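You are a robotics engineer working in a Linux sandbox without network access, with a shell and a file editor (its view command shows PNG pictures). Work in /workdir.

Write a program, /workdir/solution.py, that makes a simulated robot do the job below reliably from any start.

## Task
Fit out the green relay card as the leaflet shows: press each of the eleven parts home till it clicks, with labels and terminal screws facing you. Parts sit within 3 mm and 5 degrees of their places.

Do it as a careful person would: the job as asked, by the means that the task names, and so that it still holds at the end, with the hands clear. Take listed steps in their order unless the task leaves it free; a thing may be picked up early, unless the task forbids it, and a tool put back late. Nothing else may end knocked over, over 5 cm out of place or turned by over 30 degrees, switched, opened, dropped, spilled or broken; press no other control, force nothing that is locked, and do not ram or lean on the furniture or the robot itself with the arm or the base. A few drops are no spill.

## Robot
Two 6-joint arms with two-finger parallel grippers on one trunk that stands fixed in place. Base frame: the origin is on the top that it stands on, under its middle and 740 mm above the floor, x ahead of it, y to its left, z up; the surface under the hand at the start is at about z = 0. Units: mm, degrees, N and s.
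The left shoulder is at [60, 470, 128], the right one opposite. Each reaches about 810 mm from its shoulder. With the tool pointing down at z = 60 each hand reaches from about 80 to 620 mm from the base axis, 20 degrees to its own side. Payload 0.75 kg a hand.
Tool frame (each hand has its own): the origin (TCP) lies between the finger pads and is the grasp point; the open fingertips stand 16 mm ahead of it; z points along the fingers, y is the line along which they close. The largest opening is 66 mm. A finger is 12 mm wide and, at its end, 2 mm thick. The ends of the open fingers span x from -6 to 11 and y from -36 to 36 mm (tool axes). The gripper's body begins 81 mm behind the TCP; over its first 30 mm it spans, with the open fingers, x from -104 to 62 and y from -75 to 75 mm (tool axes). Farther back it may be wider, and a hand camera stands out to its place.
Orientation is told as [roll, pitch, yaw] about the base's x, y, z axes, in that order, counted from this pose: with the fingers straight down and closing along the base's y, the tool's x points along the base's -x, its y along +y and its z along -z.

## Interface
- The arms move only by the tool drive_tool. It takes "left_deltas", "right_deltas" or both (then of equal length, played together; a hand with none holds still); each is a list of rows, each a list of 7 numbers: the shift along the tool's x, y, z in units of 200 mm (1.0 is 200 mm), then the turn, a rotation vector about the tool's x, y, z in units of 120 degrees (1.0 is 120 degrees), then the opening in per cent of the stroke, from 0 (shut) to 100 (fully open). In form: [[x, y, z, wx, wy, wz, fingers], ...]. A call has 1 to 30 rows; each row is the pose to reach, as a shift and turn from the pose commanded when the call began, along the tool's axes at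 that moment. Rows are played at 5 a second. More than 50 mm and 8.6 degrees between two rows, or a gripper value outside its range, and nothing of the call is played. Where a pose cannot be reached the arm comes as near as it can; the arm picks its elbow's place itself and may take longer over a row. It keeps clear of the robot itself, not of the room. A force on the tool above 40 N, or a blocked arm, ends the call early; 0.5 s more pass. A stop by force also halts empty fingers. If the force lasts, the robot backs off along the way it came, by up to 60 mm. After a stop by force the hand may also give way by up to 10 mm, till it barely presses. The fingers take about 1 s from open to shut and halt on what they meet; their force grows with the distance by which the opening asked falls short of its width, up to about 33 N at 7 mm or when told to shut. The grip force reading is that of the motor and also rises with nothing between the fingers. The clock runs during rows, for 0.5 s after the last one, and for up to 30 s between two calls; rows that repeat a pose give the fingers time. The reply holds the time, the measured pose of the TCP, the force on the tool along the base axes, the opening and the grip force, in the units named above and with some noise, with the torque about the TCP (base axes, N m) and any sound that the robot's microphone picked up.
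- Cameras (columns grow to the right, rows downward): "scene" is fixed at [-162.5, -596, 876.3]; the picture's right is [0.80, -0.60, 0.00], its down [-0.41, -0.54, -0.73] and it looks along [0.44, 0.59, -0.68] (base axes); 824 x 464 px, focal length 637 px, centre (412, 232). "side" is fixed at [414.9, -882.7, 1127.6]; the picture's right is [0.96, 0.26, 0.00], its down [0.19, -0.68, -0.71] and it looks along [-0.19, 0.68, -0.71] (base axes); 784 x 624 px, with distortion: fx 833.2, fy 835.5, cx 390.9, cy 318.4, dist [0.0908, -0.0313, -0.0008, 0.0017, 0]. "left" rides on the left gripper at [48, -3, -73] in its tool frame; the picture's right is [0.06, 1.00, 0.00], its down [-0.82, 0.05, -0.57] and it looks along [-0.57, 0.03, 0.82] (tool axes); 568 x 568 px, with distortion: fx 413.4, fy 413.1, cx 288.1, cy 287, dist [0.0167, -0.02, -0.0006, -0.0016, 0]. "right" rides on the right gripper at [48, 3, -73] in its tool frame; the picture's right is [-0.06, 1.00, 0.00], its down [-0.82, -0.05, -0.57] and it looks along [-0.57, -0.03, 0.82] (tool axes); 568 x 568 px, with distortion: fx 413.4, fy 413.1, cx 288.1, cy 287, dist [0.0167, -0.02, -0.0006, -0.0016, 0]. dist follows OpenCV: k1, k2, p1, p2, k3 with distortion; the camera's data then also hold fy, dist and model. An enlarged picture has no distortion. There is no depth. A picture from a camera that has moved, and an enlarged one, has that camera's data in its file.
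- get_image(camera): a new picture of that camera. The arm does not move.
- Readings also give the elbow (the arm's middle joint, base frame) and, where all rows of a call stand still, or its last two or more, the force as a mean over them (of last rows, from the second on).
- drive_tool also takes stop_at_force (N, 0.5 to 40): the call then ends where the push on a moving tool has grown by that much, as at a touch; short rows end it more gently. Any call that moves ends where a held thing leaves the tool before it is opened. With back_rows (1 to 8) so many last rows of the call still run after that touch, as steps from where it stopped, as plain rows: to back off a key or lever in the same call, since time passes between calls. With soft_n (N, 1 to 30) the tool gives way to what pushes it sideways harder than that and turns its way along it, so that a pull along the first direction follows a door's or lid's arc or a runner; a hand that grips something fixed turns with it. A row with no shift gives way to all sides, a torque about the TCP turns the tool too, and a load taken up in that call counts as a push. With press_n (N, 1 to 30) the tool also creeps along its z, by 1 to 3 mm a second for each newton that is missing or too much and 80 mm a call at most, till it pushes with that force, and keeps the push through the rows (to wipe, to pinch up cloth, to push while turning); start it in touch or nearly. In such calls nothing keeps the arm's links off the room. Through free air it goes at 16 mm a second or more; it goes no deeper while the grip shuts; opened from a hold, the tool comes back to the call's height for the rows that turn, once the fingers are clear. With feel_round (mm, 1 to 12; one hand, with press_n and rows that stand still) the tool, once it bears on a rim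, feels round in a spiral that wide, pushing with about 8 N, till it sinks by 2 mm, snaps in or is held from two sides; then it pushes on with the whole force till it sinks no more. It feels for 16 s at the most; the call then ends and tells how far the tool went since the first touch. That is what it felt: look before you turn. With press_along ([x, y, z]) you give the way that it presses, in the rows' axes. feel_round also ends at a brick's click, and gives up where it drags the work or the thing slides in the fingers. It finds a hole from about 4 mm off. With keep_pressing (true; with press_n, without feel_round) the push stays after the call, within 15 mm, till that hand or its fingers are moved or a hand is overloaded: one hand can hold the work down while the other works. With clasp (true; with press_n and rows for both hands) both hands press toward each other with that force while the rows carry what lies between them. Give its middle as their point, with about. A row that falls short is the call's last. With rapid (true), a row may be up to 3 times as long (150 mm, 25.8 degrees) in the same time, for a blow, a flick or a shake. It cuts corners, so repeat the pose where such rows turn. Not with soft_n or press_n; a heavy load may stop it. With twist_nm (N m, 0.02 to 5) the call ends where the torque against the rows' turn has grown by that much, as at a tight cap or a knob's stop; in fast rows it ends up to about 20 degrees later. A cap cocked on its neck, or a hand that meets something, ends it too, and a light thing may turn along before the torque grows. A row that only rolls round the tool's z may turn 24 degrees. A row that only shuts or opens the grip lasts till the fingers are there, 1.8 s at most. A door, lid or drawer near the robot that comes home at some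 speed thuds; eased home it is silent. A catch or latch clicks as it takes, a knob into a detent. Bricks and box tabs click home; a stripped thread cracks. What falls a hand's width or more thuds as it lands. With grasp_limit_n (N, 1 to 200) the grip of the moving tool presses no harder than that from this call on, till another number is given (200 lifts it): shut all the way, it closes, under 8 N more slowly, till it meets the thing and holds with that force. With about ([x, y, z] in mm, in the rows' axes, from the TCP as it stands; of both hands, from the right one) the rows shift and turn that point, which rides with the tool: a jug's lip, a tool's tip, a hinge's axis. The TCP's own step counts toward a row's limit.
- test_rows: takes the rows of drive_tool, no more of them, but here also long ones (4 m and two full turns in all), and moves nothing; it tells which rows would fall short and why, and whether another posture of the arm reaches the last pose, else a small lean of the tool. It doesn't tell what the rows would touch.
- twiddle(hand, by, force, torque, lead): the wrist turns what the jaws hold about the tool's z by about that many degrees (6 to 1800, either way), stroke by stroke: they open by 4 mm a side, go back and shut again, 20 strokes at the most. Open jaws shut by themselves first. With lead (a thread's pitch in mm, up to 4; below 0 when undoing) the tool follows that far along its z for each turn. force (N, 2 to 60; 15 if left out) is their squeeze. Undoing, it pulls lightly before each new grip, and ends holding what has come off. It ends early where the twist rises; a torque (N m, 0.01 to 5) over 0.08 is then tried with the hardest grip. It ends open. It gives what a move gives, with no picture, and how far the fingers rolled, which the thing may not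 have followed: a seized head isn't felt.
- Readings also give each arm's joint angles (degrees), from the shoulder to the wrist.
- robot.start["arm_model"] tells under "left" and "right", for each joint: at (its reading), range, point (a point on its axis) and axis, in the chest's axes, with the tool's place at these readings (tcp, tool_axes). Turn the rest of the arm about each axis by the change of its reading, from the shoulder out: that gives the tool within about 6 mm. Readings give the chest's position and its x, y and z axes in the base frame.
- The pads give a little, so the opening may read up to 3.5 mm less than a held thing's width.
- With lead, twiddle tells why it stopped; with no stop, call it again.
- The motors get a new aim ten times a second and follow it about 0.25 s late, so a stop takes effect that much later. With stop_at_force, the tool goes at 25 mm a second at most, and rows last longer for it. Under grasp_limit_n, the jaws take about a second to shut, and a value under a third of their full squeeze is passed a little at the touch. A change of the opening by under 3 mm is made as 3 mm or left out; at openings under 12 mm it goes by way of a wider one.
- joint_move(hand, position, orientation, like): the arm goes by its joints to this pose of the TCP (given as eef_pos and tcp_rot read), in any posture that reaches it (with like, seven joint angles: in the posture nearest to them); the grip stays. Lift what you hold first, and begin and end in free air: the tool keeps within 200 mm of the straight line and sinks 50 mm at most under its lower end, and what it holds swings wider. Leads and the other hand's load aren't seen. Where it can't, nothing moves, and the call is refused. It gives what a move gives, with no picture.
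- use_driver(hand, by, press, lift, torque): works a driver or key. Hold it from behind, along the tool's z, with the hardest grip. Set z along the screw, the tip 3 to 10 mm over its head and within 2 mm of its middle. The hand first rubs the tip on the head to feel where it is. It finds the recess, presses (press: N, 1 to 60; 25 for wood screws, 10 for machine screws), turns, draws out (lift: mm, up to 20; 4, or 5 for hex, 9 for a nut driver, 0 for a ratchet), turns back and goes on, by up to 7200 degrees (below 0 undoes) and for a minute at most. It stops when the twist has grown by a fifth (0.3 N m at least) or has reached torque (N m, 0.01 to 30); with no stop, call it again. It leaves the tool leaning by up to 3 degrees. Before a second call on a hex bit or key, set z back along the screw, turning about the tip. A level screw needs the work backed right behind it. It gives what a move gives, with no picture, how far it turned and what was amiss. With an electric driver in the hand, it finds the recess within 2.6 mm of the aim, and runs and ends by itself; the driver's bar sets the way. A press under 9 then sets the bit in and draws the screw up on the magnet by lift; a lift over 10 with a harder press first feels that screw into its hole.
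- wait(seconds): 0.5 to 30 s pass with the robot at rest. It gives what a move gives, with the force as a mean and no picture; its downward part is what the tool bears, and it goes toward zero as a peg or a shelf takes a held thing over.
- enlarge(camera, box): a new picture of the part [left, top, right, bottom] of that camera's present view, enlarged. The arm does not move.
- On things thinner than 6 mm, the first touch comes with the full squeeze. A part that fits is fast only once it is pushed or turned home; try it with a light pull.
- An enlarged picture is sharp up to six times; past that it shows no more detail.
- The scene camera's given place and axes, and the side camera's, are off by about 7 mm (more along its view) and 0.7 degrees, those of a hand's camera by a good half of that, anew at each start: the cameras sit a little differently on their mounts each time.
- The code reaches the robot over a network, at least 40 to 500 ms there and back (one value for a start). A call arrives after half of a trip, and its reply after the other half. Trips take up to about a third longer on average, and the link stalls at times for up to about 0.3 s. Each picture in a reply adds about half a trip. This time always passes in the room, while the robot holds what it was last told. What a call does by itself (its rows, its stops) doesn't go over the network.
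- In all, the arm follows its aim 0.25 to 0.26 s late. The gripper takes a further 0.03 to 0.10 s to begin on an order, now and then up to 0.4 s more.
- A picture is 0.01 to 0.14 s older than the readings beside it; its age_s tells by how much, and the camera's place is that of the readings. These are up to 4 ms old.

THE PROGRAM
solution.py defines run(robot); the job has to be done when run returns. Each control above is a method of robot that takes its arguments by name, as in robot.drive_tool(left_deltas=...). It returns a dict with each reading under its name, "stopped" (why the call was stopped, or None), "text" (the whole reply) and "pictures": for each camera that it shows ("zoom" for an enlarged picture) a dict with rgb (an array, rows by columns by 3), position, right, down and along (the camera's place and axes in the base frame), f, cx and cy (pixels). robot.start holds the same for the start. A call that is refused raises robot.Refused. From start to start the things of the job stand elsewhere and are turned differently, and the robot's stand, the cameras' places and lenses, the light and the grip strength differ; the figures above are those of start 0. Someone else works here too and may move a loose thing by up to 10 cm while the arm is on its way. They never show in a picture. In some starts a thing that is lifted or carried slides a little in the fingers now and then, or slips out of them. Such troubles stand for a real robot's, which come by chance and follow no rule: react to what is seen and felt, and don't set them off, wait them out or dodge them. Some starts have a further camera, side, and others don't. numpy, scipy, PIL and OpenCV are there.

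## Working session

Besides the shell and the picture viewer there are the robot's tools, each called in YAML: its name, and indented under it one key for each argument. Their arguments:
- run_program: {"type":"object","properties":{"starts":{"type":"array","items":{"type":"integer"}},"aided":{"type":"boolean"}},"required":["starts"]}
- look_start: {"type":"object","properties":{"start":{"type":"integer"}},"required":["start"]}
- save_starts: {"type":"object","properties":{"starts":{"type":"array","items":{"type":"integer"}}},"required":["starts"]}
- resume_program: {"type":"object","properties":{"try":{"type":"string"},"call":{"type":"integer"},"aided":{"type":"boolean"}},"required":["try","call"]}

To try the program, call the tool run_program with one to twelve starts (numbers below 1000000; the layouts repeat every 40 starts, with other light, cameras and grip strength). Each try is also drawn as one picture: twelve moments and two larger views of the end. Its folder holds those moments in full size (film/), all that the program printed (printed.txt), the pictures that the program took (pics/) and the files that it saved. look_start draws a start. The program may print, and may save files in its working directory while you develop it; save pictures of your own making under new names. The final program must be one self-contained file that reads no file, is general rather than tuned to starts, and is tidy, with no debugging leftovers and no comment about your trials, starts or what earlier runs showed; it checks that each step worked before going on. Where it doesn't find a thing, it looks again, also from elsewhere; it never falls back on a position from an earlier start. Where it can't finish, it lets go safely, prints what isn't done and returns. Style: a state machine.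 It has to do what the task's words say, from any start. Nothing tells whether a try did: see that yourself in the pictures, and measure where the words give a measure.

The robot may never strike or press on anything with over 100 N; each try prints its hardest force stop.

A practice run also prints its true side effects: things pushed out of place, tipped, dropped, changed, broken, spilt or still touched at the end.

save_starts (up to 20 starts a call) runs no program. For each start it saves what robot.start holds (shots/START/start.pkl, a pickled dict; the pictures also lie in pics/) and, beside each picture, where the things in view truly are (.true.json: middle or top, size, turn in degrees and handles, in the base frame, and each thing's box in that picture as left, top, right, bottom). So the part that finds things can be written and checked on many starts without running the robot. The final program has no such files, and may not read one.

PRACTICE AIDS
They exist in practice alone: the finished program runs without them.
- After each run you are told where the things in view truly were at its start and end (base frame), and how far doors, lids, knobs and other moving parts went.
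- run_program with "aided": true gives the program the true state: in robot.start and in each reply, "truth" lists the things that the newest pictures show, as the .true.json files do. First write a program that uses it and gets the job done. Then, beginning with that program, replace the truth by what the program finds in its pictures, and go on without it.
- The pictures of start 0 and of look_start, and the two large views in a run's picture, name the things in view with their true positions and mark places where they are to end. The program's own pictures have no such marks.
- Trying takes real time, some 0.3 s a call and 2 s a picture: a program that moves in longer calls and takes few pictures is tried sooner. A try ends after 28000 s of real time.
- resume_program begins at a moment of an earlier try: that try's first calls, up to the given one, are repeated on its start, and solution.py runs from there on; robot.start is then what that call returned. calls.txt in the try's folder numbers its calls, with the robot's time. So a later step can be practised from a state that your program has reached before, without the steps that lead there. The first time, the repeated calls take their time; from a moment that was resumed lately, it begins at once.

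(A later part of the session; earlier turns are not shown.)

run_program:
  starts: [574,551,496,498,499,500,501,503]

```text
start 574: the program ran to its end; ended at 809 s after 504 calls; force stops 0; side effects: none; picture: runs/060_start574/film.png
truly, at the start (base frame, mm): plug-in relay middle [398.0, 81.0, 21.0], turned -149.0 degrees; plug-in relay middle [341.0, 345.0, 21.0], turned 80.0 degrees; plug-in relay middle [402.0, 278.0, 21.0], turned -74.0 degrees; timer module middle [210.0, 272.0, 24.0], turned -141.0 degrees; processor module middle [221.0, 446.0, 11.0], turned -13.0 degrees; orange terminal block middle [409.0, 157.0, 12.0], turned -119.0 degrees; green terminal block middle [455.0, -139.0, 8.0], turned -37.0 degrees; grey terminal block middle [144.0, -154.0, 12.0], turned -109.0 degrees; red fuse middle [308.0, 289.0, 3.0], turned -66.0 degrees; beige fuse middle [117.0, -72.0, 3.0], turned -44.0 degrees; fuse cover middle [110.0, 30.0, 16.0], turned 137.0 degrees; leaflet middle [541.0, -510.0, 133.0], turned -90.0 degrees; clogged element middle [390.0, -390.0, 18.0], turned 90.0 degrees; scrap tray middle [280.0, -315.0, 15.0], turned -90.0 degrees; leaflet middle [548.0, 163.0, 133.0], turned -91.0 degrees; parts holder middle [310.0, -85.0, 7.0], turned -90.0 degrees
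truly, at the end (base frame, mm): plug-in relay middle [310.0, 207.0, 41.0], turned -89.0 degrees; plug-in relay middle [310.0, 33.0, 41.0], turned -90.0 degrees; plug-in relay middle [310.0, 149.0, 41.0], turned -90.0 degrees; timer module middle [310.0, 91.0, 44.0], turned -90.0 degrees; processor module middle [252.0, 65.0, 27.0], turned -90.0 degrees; orange terminal block middle [189.0, 205.0, 31.0], turned -90.0 degrees; green terminal block middle [189.0, 140.0, 31.0], turned -90.0 degrees; grey terminal block middle [189.0, 55.0, 31.0], turned -90.0 degrees; red fuse middle [252.0, 195.0, 32.0], turned -90.0 degrees; beige fuse middle [252.0, 169.0, 31.0], turned 90.0 degrees; fuse cover middle [252.0, 182.0, 32.0], turned 90.0 degrees; clogged element middle [390.0, -390.0, 18.0], turned 90.0 degrees; scrap tray middle [280.0, -315.0, 15.0], turned -90.0 degrees; leaflet middle [541.0, -510.0, 133.0], turned -90.0 degrees; leaflet middle [548.0, 163.0, 133.0], turned -91.0 degrees; parts holder middle [310.0, -85.0, 7.0], turned -90.0 degrees
beige fuse: the hand was stopped: stopped in row 4 (right hand): the held thing left the tool; the commanded pose is now the measured one
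beige fuse: it no longer lies as it did
beige fuse: it is not where it was thought to be
beige fuse: the hand was stopped on its way: stopped in row 13 (left hand): the held thing left the tool; the commanded pose is now the measured one
All eleven parts are home.

start 551: the program ran to its end; ended at 649 s after 427 calls; force stops 0; side effects: none; picture: runs/060_start551/film.png
truly, at the start (base frame, mm): plug-in relay middle [324.0, 264.0, 21.0], turned -119.0 degrees; plug-in relay middle [394.0, 247.0, 21.0], turned 9.0 degrees; plug-in relay middle [211.0, 226.0, 21.0], turned -115.0 degrees; timer module middle [189.0, 161.0, 24.0], turned -52.0 degrees; processor module middle [298.0, 400.0, 11.0], turned -81.0 degrees; orange terminal block middle [413.0, 12.0, 12.0], turned -81.0 degrees; green terminal block middle [423.0, 144.0, 8.0], turned -175.0 degrees; grey terminal block middle [412.0, -26.0, 12.0], turned 156.0 degrees; red fuse middle [350.0, -72.0, 3.0], turned -94.0 degrees; beige fuse middle [177.0, -156.0, 3.0], turned -94.0 degrees; fuse cover middle [450.0, -314.0, 16.0], turned 108.0 degrees; parts holder middle [360.0, -135.0, 7.0], turned -90.0 degrees; leaflet middle [587.0, 93.0, 133.0], turned -87.0 degrees; scrap tray middle [330.0, -365.0, 15.0], turned -90.0 degrees
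truly, at the end (base frame, mm): plug-in relay middle [360.0, -17.0, 41.0], turned -90.0 degrees; plug-in relay middle [360.0, 157.0, 41.0], turned -90.0 degrees; plug-in relay middle [360.0, 99.0, 41.0], turned -90.0 degrees; timer module middle [360.0, 41.0, 44.0], turned -90.0 degrees; processor module middle [302.0, 15.0, 27.0], turned -90.0 degrees; orange terminal block middle [239.0, 155.0, 31.0], turned -90.0 degrees; green terminal block middle [239.0, 90.0, 31.0], turned -89.0 degrees; grey terminal block middle [239.0, 5.0, 31.0], turned -90.0 degrees; red fuse middle [302.0, 145.0, 31.0], turned 90.0 degrees; beige fuse middle [302.0, 119.0, 31.0], turned 90.0 degrees; fuse cover middle [302.0, 132.0, 32.0], turned -90.0 degrees; scrap tray middle [330.0, -365.0, 15.0], turned -90.0 degrees; clogged element middle [440.0, -440.0, 18.0], turned 90.0 degrees; leaflet middle [591.0, -560.0, 133.0], turned -90.0 degrees; parts holder middle [360.0, -135.0, 7.0], turned -90.0 degrees
All eleven parts are home.

start 496: the program ran to its end; ended at 855 s after 539 calls; force stops 0; side effects: none; picture: runs/060_start496/film.png
truly, at the start (base frame, mm): plug-in relay middle [197.0, 392.0, 21.0], turned 145.0 degrees; plug-in relay middle [127.0, 166.0, 21.0], turned 46.0 degrees; plug-in relay middle [405.0, 40.0, 21.0], turned -68.0 degrees; timer module middle [316.0, 256.0, 24.0], turned -37.0 degrees; processor module middle [271.0, 373.0, 11.0], turned -89.0 degrees; orange terminal block middle [325.0, -67.0, 12.0], turned 87.0 degrees; green terminal block middle [100.0, -104.0, 8.0], turned 130.0 degrees; grey terminal block middle [366.0, -7.0, 8.0], turned -83.0 degrees; red fuse middle [358.0, -79.0, 3.0], turned -176.0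 degrees; beige fuse middle [172.0, -115.0, 3.0], turned 56.0 degrees; fuse cover middle [170.0, -257.0, 16.0], turned -118.0 degrees; parts holder middle [310.0, -135.0, 7.0], turned -90.0 degrees; leaflet middle [547.0, 93.0, 133.0], turned -89.0 degrees; scrap tray middle [280.0, -365.0, 15.0], turned -90.0 degrees
truly, at the end (base frame, mm): plug-in relay middle [310.0, 157.0, 41.0], turned -90.0 degrees; plug-in relay middle [310.0, -17.0, 41.0], turned -90.0 degrees; plug-in relay middle [310.0, 99.0, 41.0], turned -90.0 degrees; timer module middle [310.0, 41.0, 44.0], turned -90.0 degrees; processor module middle [252.0, 15.0, 27.0], turned -90.0 degrees; orange terminal block middle [189.0, 155.0, 31.0], turned -90.0 degrees; green terminal block middle [189.0, 90.0, 31.0], turned -90.0 degrees; grey terminal block middle [189.0, 5.0, 31.0], turned -90.0 degrees; red fuse middle [252.0, 145.0, 31.0], turned 88.0 degrees; beige fuse middle [252.0, 119.0, 31.0], turned 90.0 degrees; fuse cover middle [252.0, 132.0, 32.0], turned -90.0 degrees; clogged element middle [390.0, -440.0, 18.0], turned 90.0 degrees; scrap tray middle [280.0, -365.0, 15.0], turned -90.0 degrees; leaflet middle [541.0, -560.0, 133.0], turned -90.0 degrees; parts holder middle [310.0, -135.0, 7.0], turned -90.0 degrees
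relay: it is not where it was thought to be
All eleven parts are home.

start 498: the program ran to its end; ended at 839 s after 482 calls; force stops 0; side effects: none; picture: runs/060_start498/film.png
truly, at the start (base frame, mm): plug-in relay middle [102.0, 344.0, 21.0], turned 42.0 degrees; plug-in relay middle [192.0, 267.0, 21.0], turned -19.0 degrees; plug-in relay middle [350.0, 316.0, 21.0], turned 44.0 degrees; timer module middle [29.0, 151.0, 24.0], turned 123.0 degrees; processor module middle [339.0, 400.0, 11.0], turned 134.0 degrees; orange terminal block middle [365.0, 0.0, 12.0], turned -58.0 degrees; green terminal block middle [396.0, -95.0, 8.0], turned 70.0 degrees; grey terminal block middle [394.0, 85.0, 12.0], turned 174.0 degrees; red fuse middle [305.0, -268.0, 3.0], turned -169.0 degrees; beige fuse middle [375.0, -207.0, 3.0], turned -119.0 degrees; fuse cover middle [119.0, -121.0, 16.0], turned -31.0 degrees; parts holder middle [310.0, -135.0, 7.0], turned -90.0 degrees; leaflet middle [546.0, 49.0, 133.0], turned -90.0 degrees; scrap tray middle [280.0, -365.0, 15.0], turned -90.0 degrees
truly, at the end (base frame, mm): plug-in relay middle [310.0, -17.0, 41.0], turned -90.0 degrees; plug-in relay middle [310.0, 99.0, 41.0], turned -90.0 degrees; plug-in relay middle [310.0, 157.0, 41.0], turned -90.0 degrees; timer module middle [310.0, 41.0, 44.0], turned -90.0 degrees; processor module middle [252.0, 15.0, 27.0], turned -90.0 degrees; orange terminal block middle [189.0, 155.0, 31.0], turned -90.0 degrees; green terminal block middle [189.0, 90.0, 31.0], turned -90.0 degrees; grey terminal block middle [189.0, 5.0, 31.0], turned -90.0 degrees; red fuse middle [252.0, 145.0, 31.0], turned 90.0 degrees; beige fuse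 middle [252.0, 119.0, 31.0], turned 90.0 degrees; fuse cover middle [252.0, 132.0, 32.0], turned -90.0 degrees; clogged element middle [390.0, -440.0, 18.0], turned 90.0 degrees; scrap tray middle [280.0, -365.0, 15.0], turned -90.0 degrees; leaflet middle [541.0, -560.0, 133.0], turned -90.0 degrees; parts holder middle [310.0, -135.0, 7.0], turned -90.0 degrees
processor module: it no longer lies as it did
processor module: it is not where it was thought to be
All eleven parts are home.

start 499: the program ran to its end; ended at 934 s after 531 calls; force stops 0; side effects: none; picture: runs/060_start499/film.png
truly, at the start (base frame, mm): plug-in relay middle [380.0, 150.0, 21.0], turned -38.0 degrees; plug-in relay middle [195.0, 361.0, 21.0], turned -92.0 degrees; plug-in relay middle [314.0, 365.0, 21.0], turned -178.0 degrees; timer module middle [251.0, 320.0, 24.0], turned 51.0 degrees; processor module middle [311.0, 432.0, 11.0], turned 10.0 degrees; orange terminal block middle [150.0, -77.0, 8.0], turned 134.0 degrees; green terminal block middle [428.0, -195.0, 8.0], turned -106.0 degrees; grey terminal block middle [405.0, -253.0, 12.0], turned 153.0 degrees; red fuse middle [283.0, -161.0, 3.0], turned -114.0 degrees; beige fuse middle [319.0, -67.0, 9.0], turned -27.0 degrees; fuse cover middle [270.0, -245.0, 16.0], turned 26.0 degrees; leaflet middle [526.0, 146.0, 133.0], turned -88.0 degrees; parts holder middle [301.0, -102.0, 7.0], turned -87.0 degrees; scrap tray middle [280.0, -365.0, 15.0], turned -90.0 degrees
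truly, at the end (base frame, mm): plug-in relay middle [310.0, 99.0, 41.0], turned -90.0 degrees; plug-in relay middle [310.0, -17.0, 41.0], turned -90.0 degrees; plug-in relay middle [310.0, 157.0, 41.0], turned -90.0 degrees; timer module middle [310.0, 41.0, 44.0], turned -90.0 degrees; processor module middle [252.0, 15.0, 27.0], turned -90.0 degrees; orange terminal block middle [189.0, 155.0, 31.0], turned -90.0 degrees; green terminal block middle [189.0, 90.0, 31.0], turned -90.0 degrees; grey terminal block middle [189.0, 5.0, 31.0], turned -90.0 degrees; red fuse middle [252.0, 145.0, 31.0], turned 89.0 degrees; beige fuse middle [252.0, 119.0, 32.0], turned 90.0 degrees; fuse cover middle [252.0, 132.0, 32.0], turned 90.0 degrees; clogged element middle [390.0, -440.0, 18.0], turned 90.0 degrees; scrap tray middle [280.0, -365.0, 15.0], turned -90.0 degrees; leaflet middle [541.0, -560.0, 133.0], turned -90.0 degrees; leaflet middle [526.0, 146.0, 133.0], turned -88.0 degrees; parts holder middle [301.0, -104.0, 7.0], turned -88.0 degrees
All eleven parts are home.

start 500: the program ran to its end; ended at 957 s after 497 calls; force stops 0; side effects: none; picture: runs/060_start500/film.png
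truly, at the start (base frame, mm): plug-in relay middle [159.0, 242.0, 21.0], turned 111.0 degrees; plug-in relay middle [326.0, 291.0, 21.0], turned -91.0 degrees; plug-in relay middle [224.0, 211.0, 21.0], turned 3.0 degrees; timer module middle [394.0, 356.0, 24.0], turned -163.0 degrees; processor module middle [189.0, 366.0, 11.0], turned 48.0 degrees; orange terminal block middle [354.0, -186.0, 12.0], turned 166.0 degrees; green terminal block middle [395.0, 22.0, 8.0], turned 118.0 degrees; grey terminal block middle [428.0, -227.0, 12.0], turned -33.0 degrees; red fuse middle [315.0, -70.0, 3.0], turned 56.0 degrees; beige fuse middle [182.0, -72.0, 3.0], turned -57.0 degrees; fuse cover middle [166.0, -139.0, 16.0], turned -72.0 degrees; parts holder middle [310.0, -135.0, 7.0], turned -90.0 degrees; leaflet middle [532.0, 58.0, 133.0], turned -90.0 degrees; scrap tray middle [280.0, -365.0, 15.0], turned -90.0 degrees
truly, at the end (base frame, mm): plug-in relay middle [310.0, 157.0, 41.0], turned -90.0 degrees; plug-in relay middle [310.0, -17.0, 41.0], turned -90.0 degrees; plug-in relay middle [310.0, 99.0, 41.0], turned -89.0 degrees; timer module middle [310.0, 41.0, 44.0], turned -90.0 degrees; processor module middle [252.0, 15.0, 27.0], turned -90.0 degrees; orange terminal block middle [189.0, 155.0, 31.0], turned -90.0 degrees; green terminal block middle [189.0, 90.0, 31.0], turned -90.0 degrees; grey terminal block middle [189.0, 5.0, 31.0], turned -90.0 degrees; red fuse middle [252.0, 145.0, 32.0], turned -90.0 degrees; beige fuse middle [252.0, 119.0, 31.0], turned 90.0 degrees; fuse cover middle [252.0, 132.0, 32.0], turned -90.0 degrees; clogged element middle [390.0, -440.0, 18.0], turned 90.0 degrees; scrap tray middle [280.0, -365.0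, 15.0], turned -90.0 degrees; leaflet middle [541.0, -560.0, 133.0], turned -90.0 degrees; parts holder middle [310.0, -135.0, 7.0], turned -90.0 degrees
relay: it is not where it was thought to be
All eleven parts are home.

start 501: the program ran to its end; ended at 860 s after 503 calls; force stops 0; side effects: none; picture: runs/060_start501/film.png
truly, at the start (base frame, mm): plug-in relay middle [131.0, 114.0, 21.0], turned 66.0 degrees; plug-in relay middle [155.0, 240.0, 21.0], turned 87.0 degrees; plug-in relay middle [226.0, 312.0, 21.0], turned -7.0 degrees; timer module middle [298.0, 356.0, 24.0], turned 97.0 degrees; processor module middle [314.0, 239.0, 11.0], turned -55.0 degrees; orange terminal block middle [116.0, -133.0, 12.0], turned -9.0 degrees; green terminal block middle [450.0, -189.0, 8.0], turned -84.0 degrees; grey terminal block middle [199.0, -144.0, 12.0], turned 13.0 degrees; red fuse middle [459.0, -138.0, 3.0], turned -22.0 degrees; beige fuse middle [364.0, -29.0, 3.0], turned -25.0 degrees; fuse cover middle [254.0, -244.0, 16.0], turned 171.0 degrees; leaflet middle [518.0, 142.0, 133.0], turned -92.0 degrees; parts holder middle [338.0, -165.0, 7.0], turned -80.0 degrees; scrap tray middle [280.0, -365.0, 15.0], turned -90.0 degrees; clogged element middle [390.0, -440.0, 18.0], turned 90.0 degrees
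truly, at the end (base frame, mm): plug-in relay middle [310.0, 99.0, 41.0], turned -90.0 degrees; plug-in relay middle [310.0, -17.0, 41.0], turned -90.0 degrees; plug-in relay middle [310.0, 157.0, 41.0], turned -90.0 degrees; timer module middle [310.0, 41.0, 44.0], turned -90.0 degrees; processor module middle [252.0, 15.0, 27.0], turned -90.0 degrees; orange terminal block middle [189.0, 155.0, 31.0], turned -90.0 degrees; green terminal block middle [189.0, 90.0, 31.0], turned -90.0 degrees; grey terminal block middle [189.0, 5.0, 31.0], turned -90.0 degrees; red fuse middle [252.0, 145.0, 31.0], turned 90.0 degrees; beige fuse middle [252.0, 119.0, 31.0], turned 90.0 degrees; fuse cover middle [252.0, 132.0, 32.0], turned -90.0 degrees; clogged element middle [390.0, -440.0, 18.0], turned 90.0 degrees; scrap tray middle [280.0, -365.0, 15.0], turned -90.0 degrees; leaflet middle [541.0, -560.0, 133.0], turned -90.0 degrees; parts holder middle [338.0, -165.0, 7.0], turned -80.0 degrees; leaflet middle [518.0, 142.0, 133.0], turned -92.0 degrees
timer module: it is not where it was thought to be
All eleven parts are home.

start 503: the program ran to its end; ended at 813 s after 501 calls; force stops 0; side effects: none; picture: runs/060_start503/film.png
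truly, at the start (base frame, mm): plug-in relay middle [305.0, 289.0, 21.0], turned -97.0 degrees; plug-in relay middle [142.0, 119.0, 21.0], turned 131.0 degrees; plug-in relay middle [377.0, 212.0, 21.0], turned 32.0 degrees; timer module middle [208.0, 287.0, 24.0], turned -52.0 degrees; processor module middle [312.0, 415.0, 11.0], turned -34.0 degrees; orange terminal block middle [96.0, 67.0, 12.0], turned 108.0 degrees; green terminal block middle [373.0, 51.0, 8.0], turned -29.0 degrees; grey terminal block middle [294.0, -227.0, 12.0], turned -18.0 degrees; red fuse middle [280.0, -69.0, 3.0], turned 34.0 degrees; beige fuse middle [148.0, -172.0, 3.0], turned -38.0 degrees; fuse cover middle [98.0, -37.0, 16.0], turned -32.0 degrees; clogged element middle [390.0, -440.0, 18.0], turned 90.0 degrees; leaflet middle [541.0, -560.0, 133.0], turned -90.0 degrees; scrap tray middle [280.0, -365.0, 15.0], turned -90.0 degrees; parts holder middle [310.0, -135.0, 7.0], turned -90.0 degrees; leaflet middle [531.0, 82.0, 133.0], turned -88.0 degrees
truly, at the end (base frame, mm): plug-in relay middle [310.0, 99.0, 41.0], turned -90.0 degrees; plug-in relay middle [310.0, -17.0, 41.0], turned -90.0 degrees; plug-in relay middle [310.0, 157.0, 41.0], turned -90.0 degrees; timer module middle [310.0, 41.0, 44.0], turned -90.0 degrees; processor module middle [252.0, 15.0, 27.0], turned -90.0 degrees; orange terminal block middle [189.0, 155.0, 31.0], turned -90.0 degrees; green terminal block middle [189.0, 90.0, 31.0], turned -90.0 degrees; grey terminal block middle [189.0, 5.0, 31.0], turned -90.0 degrees; red fuse middle [252.0, 145.0, 31.0], turned 90.0 degrees; beige fuse middle [252.0, 119.0, 31.0], turned 90.0 degrees; fuse cover middle [252.0, 132.0, 32.0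], turned -90.0 degrees; clogged element middle [390.0, -440.0, 18.0], turned 90.0 degrees; scrap tray middle [280.0, -365.0, 15.0], turned -90.0 degrees; leaflet middle [541.0, -560.0, 133.0], turned -90.0 degrees; parts holder middle [310.0, -135.0, 7.0], turned -90.0 degrees
red fuse: the fingers have no room to take it
fuse cover: it is not where it was thought to be
fuse cover: it is not where it was thought to be
fuse cover: it is not where it was thought to be
All eleven parts are home.
```

```bash
cd /workdir && cmp solution.py dev/cand_060.py && echo same && wc -l solution.py
```

```text
same
2679 solution.py
```

run_program:
  starts: [505,506,508,509,512,513,514,515]

```text
start 505: the program ran to its end; ended at 836 s after 472 calls; force stops 0; side effects: none; picture: runs/061_start505/film.png
truly, at the start (base frame, mm): plug-in relay middle [265.0, 465.0, 21.0], turned 141.0 degrees; plug-in relay middle [263.0, 401.0, 21.0], turned 80.0 degrees; plug-in relay middle [441.0, 178.0, 21.0], turned -85.0 degrees; timer module middle [442.0, 104.0, 24.0], turned 43.0 degrees; processor module middle [402.0, 309.0, 11.0], turned -32.0 degrees; orange terminal block middle [359.0, -23.0, 12.0], turned 75.0 degrees; green terminal block middle [204.0, -54.0, 8.0], turned 172.0 degrees; grey terminal block middle [98.0, -12.0, 12.0], turned -36.0 degrees; red fuse middle [274.0, -196.0, 3.0], turned -145.0 degrees; beige fuse middle [411.0, -148.0, 3.0], turned -125.0 degrees; fuse cover middle [454.0, -218.0, 16.0], turned 64.0 degrees; parts holder middle [360.0, -85.0, 7.0], turned -90.0 degrees; leaflet middle [592.0, 65.0, 133.0], turned -90.0 degrees; scrap tray middle [330.0, -315.0, 15.0], turned -90.0 degrees; clogged element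 middle [440.0, -390.0, 18.0], turned 90.0 degrees
truly, at the end (base frame, mm): plug-in relay middle [360.0, 33.0, 41.0], turned -90.0 degrees; plug-in relay middle [360.0, 149.0, 41.0], turned -90.0 degrees; plug-in relay middle [360.0, 207.0, 41.0], turned -90.0 degrees; timer module middle [360.0, 91.0, 44.0], turned -90.0 degrees; processor module middle [302.0, 65.0, 27.0], turned -90.0 degrees; orange terminal block middle [239.0, 205.0, 31.0], turned -90.0 degrees; green terminal block middle [239.0, 140.0, 31.0], turned -90.0 degrees; grey terminal block middle [239.0, 55.0, 31.0], turned -90.0 degrees; red fuse middle [302.0, 195.0, 31.0], turned -90.0 degrees; beige fuse middle [302.0, 169.0, 31.0], turned 90.0 degrees; fuse cover middle [302.0, 182.0, 32.0], turned 90.0 degrees; clogged element middle [440.0, -390.0, 18.0], turned 90.0 degrees; scrap tray middle [330.0, -315.0, 15.0], turned -90.0 degrees; leaflet middle [591.0, -510.0, 133.0], turned -90.0 degrees; parts holder middle [360.0, -85.0, 7.0], turned -90.0 degrees
All eleven parts are home.

start 506: the program ran to its end; ended at 758 s after 431 calls; force stops 0; side effects: none; picture: runs/061_start506/film.png
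truly, at the start (base frame, mm): plug-in relay middle [368.0, 91.0, 21.0], turned -33.0 degrees; plug-in relay middle [212.0, 299.0, 21.0], turned -84.0 degrees; plug-in relay middle [157.0, 262.0, 21.0], turned 61.0 degrees; timer module middle [336.0, 252.0, 24.0], turned 34.0 degrees; processor module middle [282.0, 407.0, 11.0], turned 4.0 degrees; orange terminal block middle [463.0, -223.0, 12.0], turned -150.0 degrees; green terminal block middle [243.0, -68.0, 12.0], turned -165.0 degrees; grey terminal block middle [315.0, -206.0, 12.0], turned 34.0 degrees; red fuse middle [207.0, -249.0, 3.0], turned -4.0 degrees; beige fuse middle [69.0, -76.0, 3.0], turned -47.0 degrees; fuse cover middle [391.0, -47.0, 16.0], turned -18.0 degrees; leaflet middle [544.0, 135.0, 133.0], turned -90.0 degrees; parts holder middle [310.0, -135.0, 7.0], turned -90.0 degrees; scrap tray middle [280.0, -365.0, 15.0], turned -90.0 degrees
truly, at the end (base frame, mm): plug-in relay middle [310.0, 157.0, 41.0], turned -90.0 degrees; plug-in relay middle [310.0, 99.0, 41.0], turned -90.0 degrees; plug-in relay middle [310.0, -17.0, 41.0], turned -90.0 degrees; timer module middle [310.0, 41.0, 44.0], turned -90.0 degrees; processor module middle [252.0, 15.0, 27.0], turned -90.0 degrees; orange terminal block middle [189.0, 155.0, 31.0], turned -90.0 degrees; green terminal block middle [189.0, 90.0, 31.0], turned -90.0 degrees; grey terminal block middle [189.0, 5.0, 31.0], turned -90.0 degrees; red fuse middle [252.0, 145.0, 31.0], turned 90.0 degrees; beige fuse middle [252.0, 119.0, 31.0], turned 90.0 degrees; fuse cover middle [252.0, 132.0, 32.0], turned 90.0 degrees; clogged element middle [390.0, -440.0, 18.0], turned 90.0 degrees; scrap tray middle [280.0, -365.0,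 15.0], turned -90.0 degrees; leaflet middle [541.0, -560.0, 133.0], turned -90.0 degrees; parts holder middle [310.0, -135.0, 7.0], turned -90.0 degrees; leaflet middle [544.0, 135.0, 133.0], turned -90.0 degrees
All eleven parts are home.

start 508: the program ran to its end; ended at 809 s after 452 calls; force stops 0; side effects: none; picture: runs/061_start508/film.png
truly, at the start (base frame, mm): plug-in relay middle [189.0, 228.0, 21.0], turned 124.0 degrees; plug-in relay middle [146.0, 311.0, 21.0], turned -96.0 degrees; plug-in relay middle [359.0, 323.0, 21.0], turned 157.0 degrees; timer module middle [414.0, 136.0, 24.0], turned 106.0 degrees; processor module middle [418.0, 393.0, 11.0], turned -137.0 degrees; orange terminal block middle [410.0, -45.0, 12.0], turned -146.0 degrees; green terminal block middle [507.0, -194.0, 8.0], turned 101.0 degrees; grey terminal block middle [448.0, 57.0, 12.0], turned -27.0 degrees; red fuse middle [378.0, -259.0, 3.0], turned 165.0 degrees; beige fuse middle [427.0, -216.0, 3.0], turned -124.0 degrees; fuse cover middle [172.0, 31.0, 16.0], turned -164.0 degrees; parts holder middle [360.0, -135.0, 7.0], turned -90.0 degrees; leaflet middle [603.0, 84.0, 133.0], turned -90.0 degrees; scrap tray middle [330.0, -365.0, 15.0], turned -90.0 degrees; clogged element middle [440.0, -440.0, 18.0], turned 90.0 degrees
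truly, at the end (base frame, mm): plug-in relay middle [360.0, 99.0, 41.0], turned -90.0 degrees; plug-in relay middle [360.0, 157.0, 41.0], turned -90.0 degrees; plug-in relay middle [360.0, -17.0, 41.0], turned -90.0 degrees; timer module middle [360.0, 41.0, 44.0], turned -90.0 degrees; processor module middle [302.0, 15.0, 27.0], turned -90.0 degrees; orange terminal block middle [239.0, 155.0, 31.0], turned -90.0 degrees; green terminal block middle [239.0, 90.0, 31.0], turned -90.0 degrees; grey terminal block middle [239.0, 5.0, 31.0], turned -90.0 degrees; red fuse middle [302.0, 145.0, 31.0], turned 90.0 degrees; beige fuse middle [302.0, 119.0, 31.0], turned 90.0 degrees; fuse cover middle [302.0, 132.0, 32.0], turned 90.0 degrees; scrap tray middle [330.0, -365.0, 15.0], turned -90.0 degrees; clogged element middle [440.0, -440.0, 18.0], turned 90.0 degrees; leaflet middle [591.0, -560.0, 133.0], turned -90.0 degrees; parts holder middle [360.0, -135.0, 7.0], turned -90.0 degrees
All eleven parts are home.

start 509: the program ran to its end; ended at 900 s after 481 calls; force stops 0; side effects: none; picture: runs/061_start509/film.png
truly, at the start (base frame, mm): plug-in relay middle [266.0, 345.0, 21.0], turned -51.0 degrees; plug-in relay middle [418.0, 372.0, 21.0], turned 121.0 degrees; plug-in relay middle [140.0, 285.0, 21.0], turned 39.0 degrees; timer module middle [333.0, 278.0, 24.0], turned 178.0 degrees; processor module middle [326.0, 447.0, 11.0], turned -47.0 degrees; orange terminal block middle [343.0, -204.0, 12.0], turned 136.0 degrees; green terminal block middle [370.0, -14.0, 8.0], turned -18.0 degrees; grey terminal block middle [367.0, -270.0, 12.0], turned 135.0 degrees; red fuse middle [165.0, -77.0, 3.0], turned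 -19.0 degrees; beige fuse middle [363.0, -56.0, 3.0], turned 1.0 degrees; fuse cover middle [394.0, 142.0, 16.0], turned -87.0 degrees; clogged element middle [390.0, -440.0, 18.0], turned 90.0 degrees; leaflet middle [541.0, -560.0, 133.0], turned -90.0 degrees; scrap tray middle [280.0, -365.0, 15.0], turned -90.0 degrees; parts holder middle [310.0, -135.0, 7.0], turned -90.0 degrees
truly, at the end (base frame, mm): plug-in relay middle [310.0, 99.0, 41.0], turned -90.0 degrees; plug-in relay middle [310.0, -17.0, 41.0], turned -90.0 degrees; plug-in relay middle [310.0, 157.0, 41.0], turned -90.0 degrees; timer module middle [310.0, 41.0, 44.0], turned -90.0 degrees; processor module middle [252.0, 15.0, 27.0], turned -90.0 degrees; orange terminal block middle [189.0, 155.0, 31.0], turned -90.0 degrees; green terminal block middle [189.0, 90.0, 31.0], turned -90.0 degrees; grey terminal block middle [189.0, 5.0, 31.0], turned -90.0 degrees; red fuse middle [252.0, 145.0, 31.0], turned -90.0 degrees; beige fuse middle [252.0, 119.0, 31.0], turned 90.0 degrees; fuse cover middle [252.0, 132.0, 32.0], turned -90.0 degrees; clogged element middle [390.0, -440.0, 18.0], turned 90.0 degrees; scrap tray middle [280.0, -365.0, 15.0], turned -90.0 degrees; leaflet middle [541.0, -560.0, 133.0], turned -90.0 degrees; parts holder middle [310.0, -135.0, 7.0], turned -90.0 degrees
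All eleven parts are home.

start 512: the program ran to its end; ended at 850 s after 508 calls; force stops 0; side effects: none; picture: runs/061_start512/film.png
truly, at the start (base frame, mm): plug-in relay middle [352.0, 239.0, 21.0], turned 55.0 degrees; plug-in relay middle [371.0, 382.0, 21.0], turned -151.0 degrees; plug-in relay middle [249.0, 380.0, 21.0], turned 0.0 degrees; timer module middle [268.0, 317.0, 24.0], turned 146.0 degrees; processor module middle [97.0, 172.0, 11.0], turned 95.0 degrees; orange terminal block middle [178.0, -182.0, 12.0], turned 25.0 degrees; green terminal block middle [129.0, 113.0, 8.0], turned -63.0 degrees; grey terminal block middle [108.0, -28.0, 12.0], turned 173.0 degrees; red fuse middle [399.0, -48.0, 3.0], turned 110.0 degrees; beige fuse middle [130.0, 20.0, 3.0], turned 155.0 degrees; fuse cover middle [232.0, -239.0, 16.0], turned 2.0 degrees; parts holder middle [310.0, -135.0, 7.0], turned -90.0 degrees; leaflet middle [532.0, 183.0, 133.0], turned -92.0 degrees; scrap tray middle [280.0, -365.0, 15.0], turned -90.0 degrees; clogged element middle [390.0, -440.0, 18.0], turned 90.0 degrees
truly, at the end (base frame, mm): plug-in relay middle [310.0, 99.0, 41.0], turned -90.0 degrees; plug-in relay middle [310.0, 157.0, 41.0], turned -90.0 degrees; plug-in relay middle [310.0, -17.0, 41.0], turned -90.0 degrees; timer module middle [310.0, 41.0, 44.0], turned -90.0 degrees; processor module middle [252.0, 15.0, 27.0], turned -90.0 degrees; orange terminal block middle [189.0, 155.0, 31.0], turned -90.0 degrees; green terminal block middle [189.0, 90.0, 31.0], turned -90.0 degrees; grey terminal block middle [189.0, 5.0, 31.0], turned -90.0 degrees; red fuse middle [252.0, 145.0, 31.0], turned 90.0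 degrees; beige fuse middle [252.0, 119.0, 31.0], turned 90.0 degrees; fuse cover middle [252.0, 132.0, 32.0], turned 90.0 degrees; clogged element middle [390.0, -440.0, 18.0], turned 90.0 degrees; scrap tray middle [280.0, -365.0, 15.0], turned -90.0 degrees; leaflet middle [541.0, -560.0, 133.0], turned -90.0 degrees; parts holder middle [310.0, -135.0, 7.0], turned -90.0 degrees; leaflet middle [532.0, 183.0, 133.0], turned -92.0 degrees
processor module: it no longer lies as it did
processor module: it is not where it was thought to be
All eleven parts are home.

start 513: the program ran to its end; ended at 788 s after 495 calls; force stops 0; side effects: none; picture: runs/061_start513/film.png
truly, at the start (base frame, mm): plug-in relay middle [480.0, 492.0, 21.0], turned 57.0 degrees; plug-in relay middle [346.0, 452.0, 21.0], turned 113.0 degrees; plug-in relay middle [169.0, 295.0, 21.0], turned 26.0 degrees; timer module middle [421.0, 376.0, 24.0], turned -24.0 degrees; processor module middle [443.0, 181.0, 11.0], turned -143.0 degrees; orange terminal block middle [509.0, -85.0, 12.0], turned -76.0 degrees; green terminal block middle [247.0, -60.0, 8.0], turned 97.0 degrees; grey terminal block middle [376.0, -169.0, 12.0], turned 142.0 degrees; red fuse middle [407.0, 260.0, 3.0], turned -154.0 degrees; beige fuse middle [450.0, -139.0, 3.0], turned -125.0 degrees; fuse cover middle [162.0, -58.0, 16.0], turned 17.0 degrees; leaflet middle [591.0, -460.0, 133.0], turned -90.0 degrees; clogged element middle [440.0, -340.0, 18.0], turned 90.0 degrees; scrap tray middle [330.0, -265.0, 15.0], turned -90.0 degrees; leaflet middle [599.0, 196.0, 133.0], turned -91.0 degrees
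truly, at the end (base frame, mm): plug-in relay middle [360.0, 257.0, 41.0], turned -90.0 degrees; plug-in relay middle [360.0, 199.0, 41.0], turned -90.0 degrees; plug-in relay middle [360.0, 83.0, 41.0], turned -90.0 degrees; timer module middle [360.0, 141.0, 44.0], turned -90.0 degrees; processor module middle [302.0, 115.0, 27.0], turned -90.0 degrees; orange terminal block middle [239.0, 255.0, 31.0], turned -90.0 degrees; green terminal block middle [239.0, 190.0, 31.0], turned -90.0 degrees; grey terminal block middle [239.0, 105.0, 31.0], turned -90.0 degrees; red fuse middle [302.0, 245.0, 31.0], turned 90.0 degrees; beige fuse middle [302.0, 219.0, 32.0], turned -90.0 degrees; fuse cover middle [302.0, 232.0, 32.0], turned -90.0 degrees; clogged element middle [440.0, -340.0, 18.0], turned 90.0 degrees; scrap tray middle [330.0, -265.0, 15.0], turned -90.0 degrees; leaflet middle [591.0, -460.0, 133.0], turned -90.0 degrees; leaflet middle [599.0, 196.0, 133.0], turned -91.0 degrees
All eleven parts are home.

start 514: the program ran to its end; ended at 841 s after 493 calls; force stops 0; side effects: none; picture: runs/061_start514/film.png
truly, at the start (base frame, mm): plug-in relay middle [106.0, 136.0, 21.0], turned -67.0 degrees; plug-in relay middle [368.0, 35.0, 21.0], turned 147.0 degrees; plug-in relay middle [260.0, 404.0, 21.0], turned -8.0 degrees; timer module middle [256.0, 328.0, 24.0], turned -43.0 degrees; processor module middle [353.0, 309.0, 11.0], turned -93.0 degrees; orange terminal block middle [413.0, -253.0, 12.0], turned 46.0 degrees; green terminal block middle [337.0, -278.0, 8.0], turned -139.0 degrees; grey terminal block middle [120.0, -112.0, 12.0], turned 64.0 degrees; red fuse middle [338.0, -134.0, 12.0], turned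 -167.0 degrees; beige fuse middle [355.0, 158.0, 10.0], turned -167.0 degrees; fuse cover middle [262.0, -261.0, 16.0], turned 7.0 degrees; parts holder middle [319.0, -132.0, 7.0], turned -77.0 degrees; leaflet middle [541.0, 111.0, 133.0], turned -89.0 degrees; scrap tray middle [280.0, -365.0, 15.0], turned -90.0 degrees; clogged element middle [390.0, -440.0, 18.0], turned 90.0 degrees
truly, at the end (base frame, mm): plug-in relay middle [310.0, 99.0, 41.0], turned -90.0 degrees; plug-in relay middle [310.0, 157.0, 41.0], turned -90.0 degrees; plug-in relay middle [310.0, -17.0, 41.0], turned -90.0 degrees; timer module middle [310.0, 41.0, 44.0], turned -90.0 degrees; processor module middle [252.0, 15.0, 27.0], turned -90.0 degrees; orange terminal block middle [189.0, 155.0, 31.0], turned -90.0 degrees; green terminal block middle [189.0, 90.0, 31.0], turned -90.0 degrees; grey terminal block middle [189.0, 5.0, 31.0], turned -90.0 degrees; red fuse middle [252.0, 144.0, 32.0], turned -90.0 degrees; beige fuse middle [252.0, 119.0, 31.0], turned 90.0 degrees; fuse cover middle [252.0, 132.0, 32.0], turned 90.0 degrees; clogged element middle [390.0, -440.0, 18.0], turned 90.0 degrees; scrap tray middle [280.0, -365.0, 15.0], turned -90.0 degrees; leaflet middle [541.0, -560.0, 133.0], turned -90.0 degrees; parts holder middle [318.0, -134.0, 7.0], turned -77.0 degrees
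relay: it no longer lies as it did
relay: it is not where it was thought to be
All eleven parts are home.

start 515: the program ran to its end; ended at 708 s after 447 calls; force stops 0; side effects: none; picture: runs/061_start515/film.png
truly, at the start (base frame, mm): plug-in relay middle [346.0, 361.0, 21.0], turned 137.0 degrees; plug-in relay middle [157.0, 266.0, 21.0], turned 165.0 degrees; plug-in relay middle [190.0, 347.0, 21.0], turned -166.0 degrees; timer module middle [286.0, 289.0, 24.0], turned 154.0 degrees; processor module middle [382.0, 104.0, 11.0], turned -43.0 degrees; orange terminal block middle [396.0, -7.0, 12.0], turned 121.0 degrees; green terminal block middle [382.0, -176.0, 8.0], turned -163.0 degrees; grey terminal block middle [187.0, -83.0, 12.0], turned 23.0 degrees; red fuse middle [461.0, -172.0, 3.0], turned 132.0 degrees; beige fuse middle [89.0, -95.0, 3.0], turned 39.0 degrees; fuse cover middle [286.0, -233.0, 16.0], turned -19.0 degrees; parts holder middle [310.0, -135.0, 7.0], turned -90.0 degrees; leaflet middle [537.0, 113.0, 133.0], turned -87.0 degrees; scrap tray middle [280.0, -365.0, 15.0], turned -90.0 degrees; clogged element middle [390.0, -440.0, 18.0], turned 90.0 degrees
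truly, at the end (base frame, mm): plug-in relay middle [310.0, 157.0, 41.0], turned -90.0 degrees; plug-in relay middle [310.0, -17.0, 41.0], turned -90.0 degrees; plug-in relay middle [310.0, 99.0, 41.0], turned -90.0 degrees; timer module middle [310.0, 41.0, 44.0], turned -90.0 degrees; processor module middle [252.0, 15.0, 27.0], turned -90.0 degrees; orange terminal block middle [189.0, 155.0, 31.0], turned -90.0 degrees; green terminal block middle [189.0, 90.0, 31.0], turned -90.0 degrees; grey terminal block middle [189.0, 5.0, 31.0], turned -90.0 degrees; red fuse middle [252.0, 145.0, 31.0], turned 90.0 degrees; beige fuse middle [252.0, 119.0, 31.0], turned 90.0 degrees; fuse cover middle [252.0, 132.0, 32.0], turned 90.0 degrees; clogged element middle [390.0, -440.0, 18.0], turned 90.0 degrees; scrap tray middle [280.0, -365.0, 15.0], turned -90.0 degrees; leaflet middle [541.0, -560.0, 133.0], turned -90.0 degrees; parts holder middle [310.0, -135.0, 7.0], turned -90.0 degrees
All eleven parts are home.
```

View /workdir/runs/061_start514/film.png

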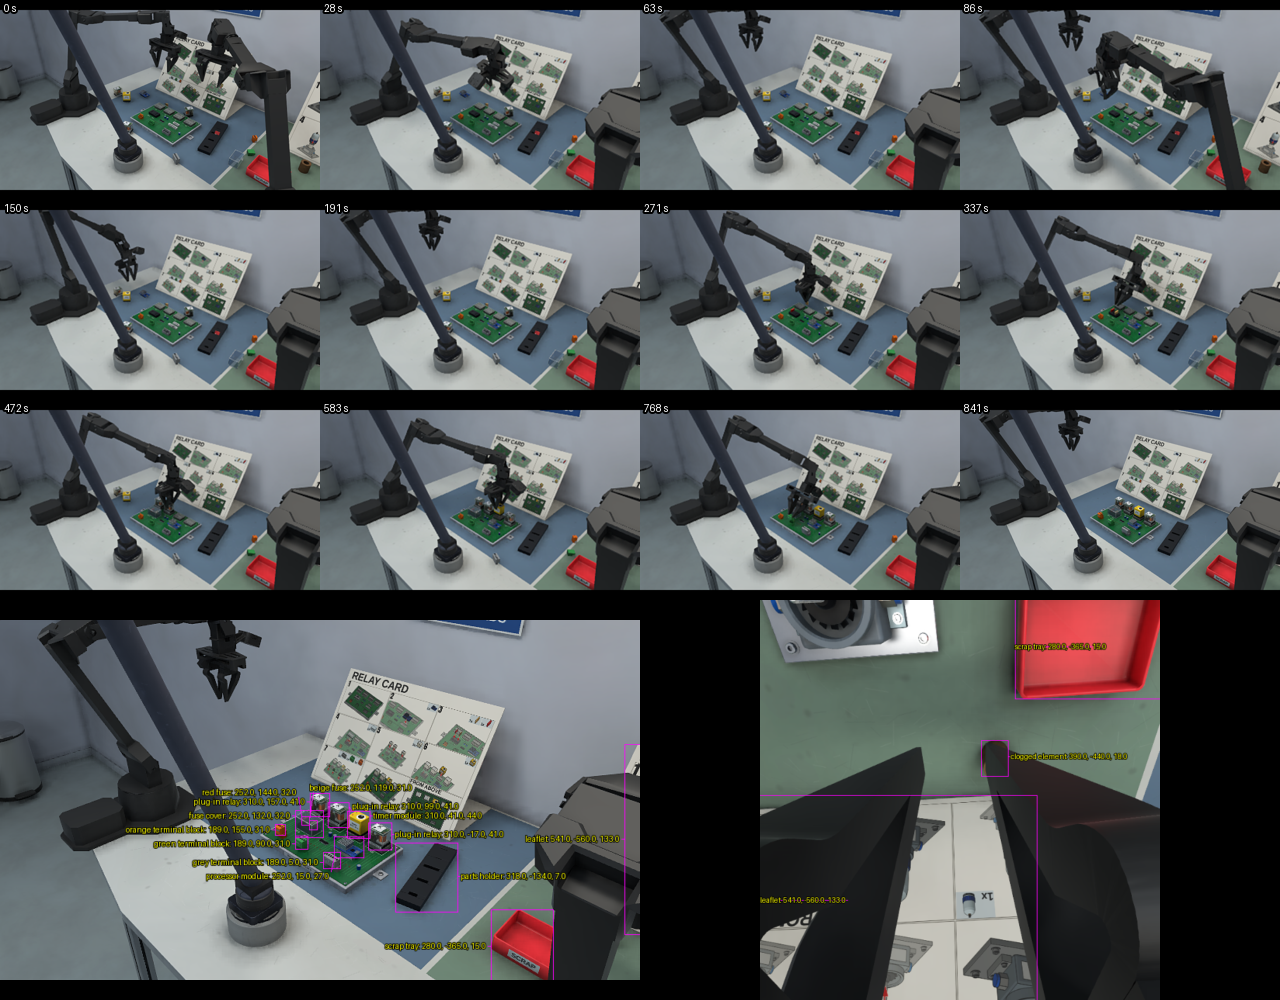

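```bash
cd /workdir && python dev/unused.py | tail -20; awk 'length>120' solution.py | wc -l; grep -nE "open\(|imwrite|imread|pickle|np\.load|np\.save|truth|TODO|debug|trial|start [0-9]|run [0-9]" solution.py; grep -n "^import\|^from\|print(" solution.py; for d in runs/060_* runs/061_*; do echo "$d clicks=$(grep -ci click $d/calls.txt) thuds=$(grep -ci thud $d/calls.txt)"; cat $d/printed.txt | sed 's/^/    /'; done; ls runs/061_start514 | head
```

```text
never read: [('run', 2676), ('choose', 2534), ('make_room', 2578), ('press', 2601), ('release', 2621), ('verify', 2627), ('press_again', 2634), ('recover', 2639), ('put_aside', 2653), ('let_down', 2659), ('finish', 2663)]
dups []
default never overridden __init__ rounding
default never overridden __init__ drawn
default never overridden __init__ lines
default never overridden __init__ balance
long Counter()
[]
0
7:import itertools
8:from contextlib import suppress
9:from dataclasses import dataclass, field
10:from enum import Enum, auto
11:from functools import lru_cache, partial
13:import cv2
14:import numpy as np
15:from scipy.spatial import ConvexHull
16:from scipy.spatial.transform import Rotation
2526:            print(f'{self.part.kind.name if self.part else "work place"}: {setback}')
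2670:                print(f'The {arm.side} hand is not back at its place: {setback}')
2672:        print('Not fitted: ' + ', '.join(missing) if missing else 'All eleven parts are home.')
runs/060_start496 clicks=0 thuds=0
    relay: it is not where it was thought to be
    All eleven parts are home.
runs/060_start498 clicks=0 thuds=0
    processor module: it no longer lies as it did
    processor module: it is not where it was thought to be
    All eleven parts are home.
runs/060_start499 clicks=0 thuds=0
    All eleven parts are home.
runs/060_start500 clicks=0 thuds=0
    relay: it is not where it was thought to be
    All eleven parts are home.
runs/060_start501 clicks=0 thuds=0
    timer module: it is not where it was thought to be
    All eleven parts are home.
runs/060_start503 clicks=0 thuds=0
    red fuse: the fingers have no room to take it
    fuse cover: it is not where it was thought to be
    fuse cover: it is not where it was thought to be
    fuse cover: it is not where it was thought to be
    All eleven parts are home.
runs/060_start551 clicks=0 thuds=0
    All eleven parts are home.
runs/060_start574 clicks=0 thuds=0
    beige fuse: the hand was stopped: stopped in row 4 (right hand): the held thing left the tool; the commanded pose is now the measured one
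    beige fuse: it no longer lies as it did
    beige fuse: it is not where it was thought to be
    beige fuse: the hand was stopped on its way: stopped in row 13 (left hand): the held thing left the tool; the commanded pose is now the measured one
    All eleven parts are home.
runs/061_start505 clicks=0 thuds=0
    All eleven parts are home.
runs/061_start506 clicks=0 thuds=0
    All eleven parts are home.
runs/061_start508 clicks=0 thuds=0
    All eleven parts are home.
runs/061_start509 clicks=0 thuds=0
    All eleven parts are home.
runs/061_start512 clicks=0 thuds=0
    processor module: it no longer lies as it did
    processor module: it is not where it was thought to be
    All eleven parts are home.
runs/061_start513 clicks=0 thuds=0
    All eleven parts are home.
runs/061_start514 clicks=0 thuds=0
    relay: it no longer lies as it did
    relay: it is not where it was thought to be
    All eleven parts are home.
runs/061_start515 clicks=0 thuds=0
    All eleven parts are home.
calls.txt
film
film.png
pics
printed.txt
solution.py
```

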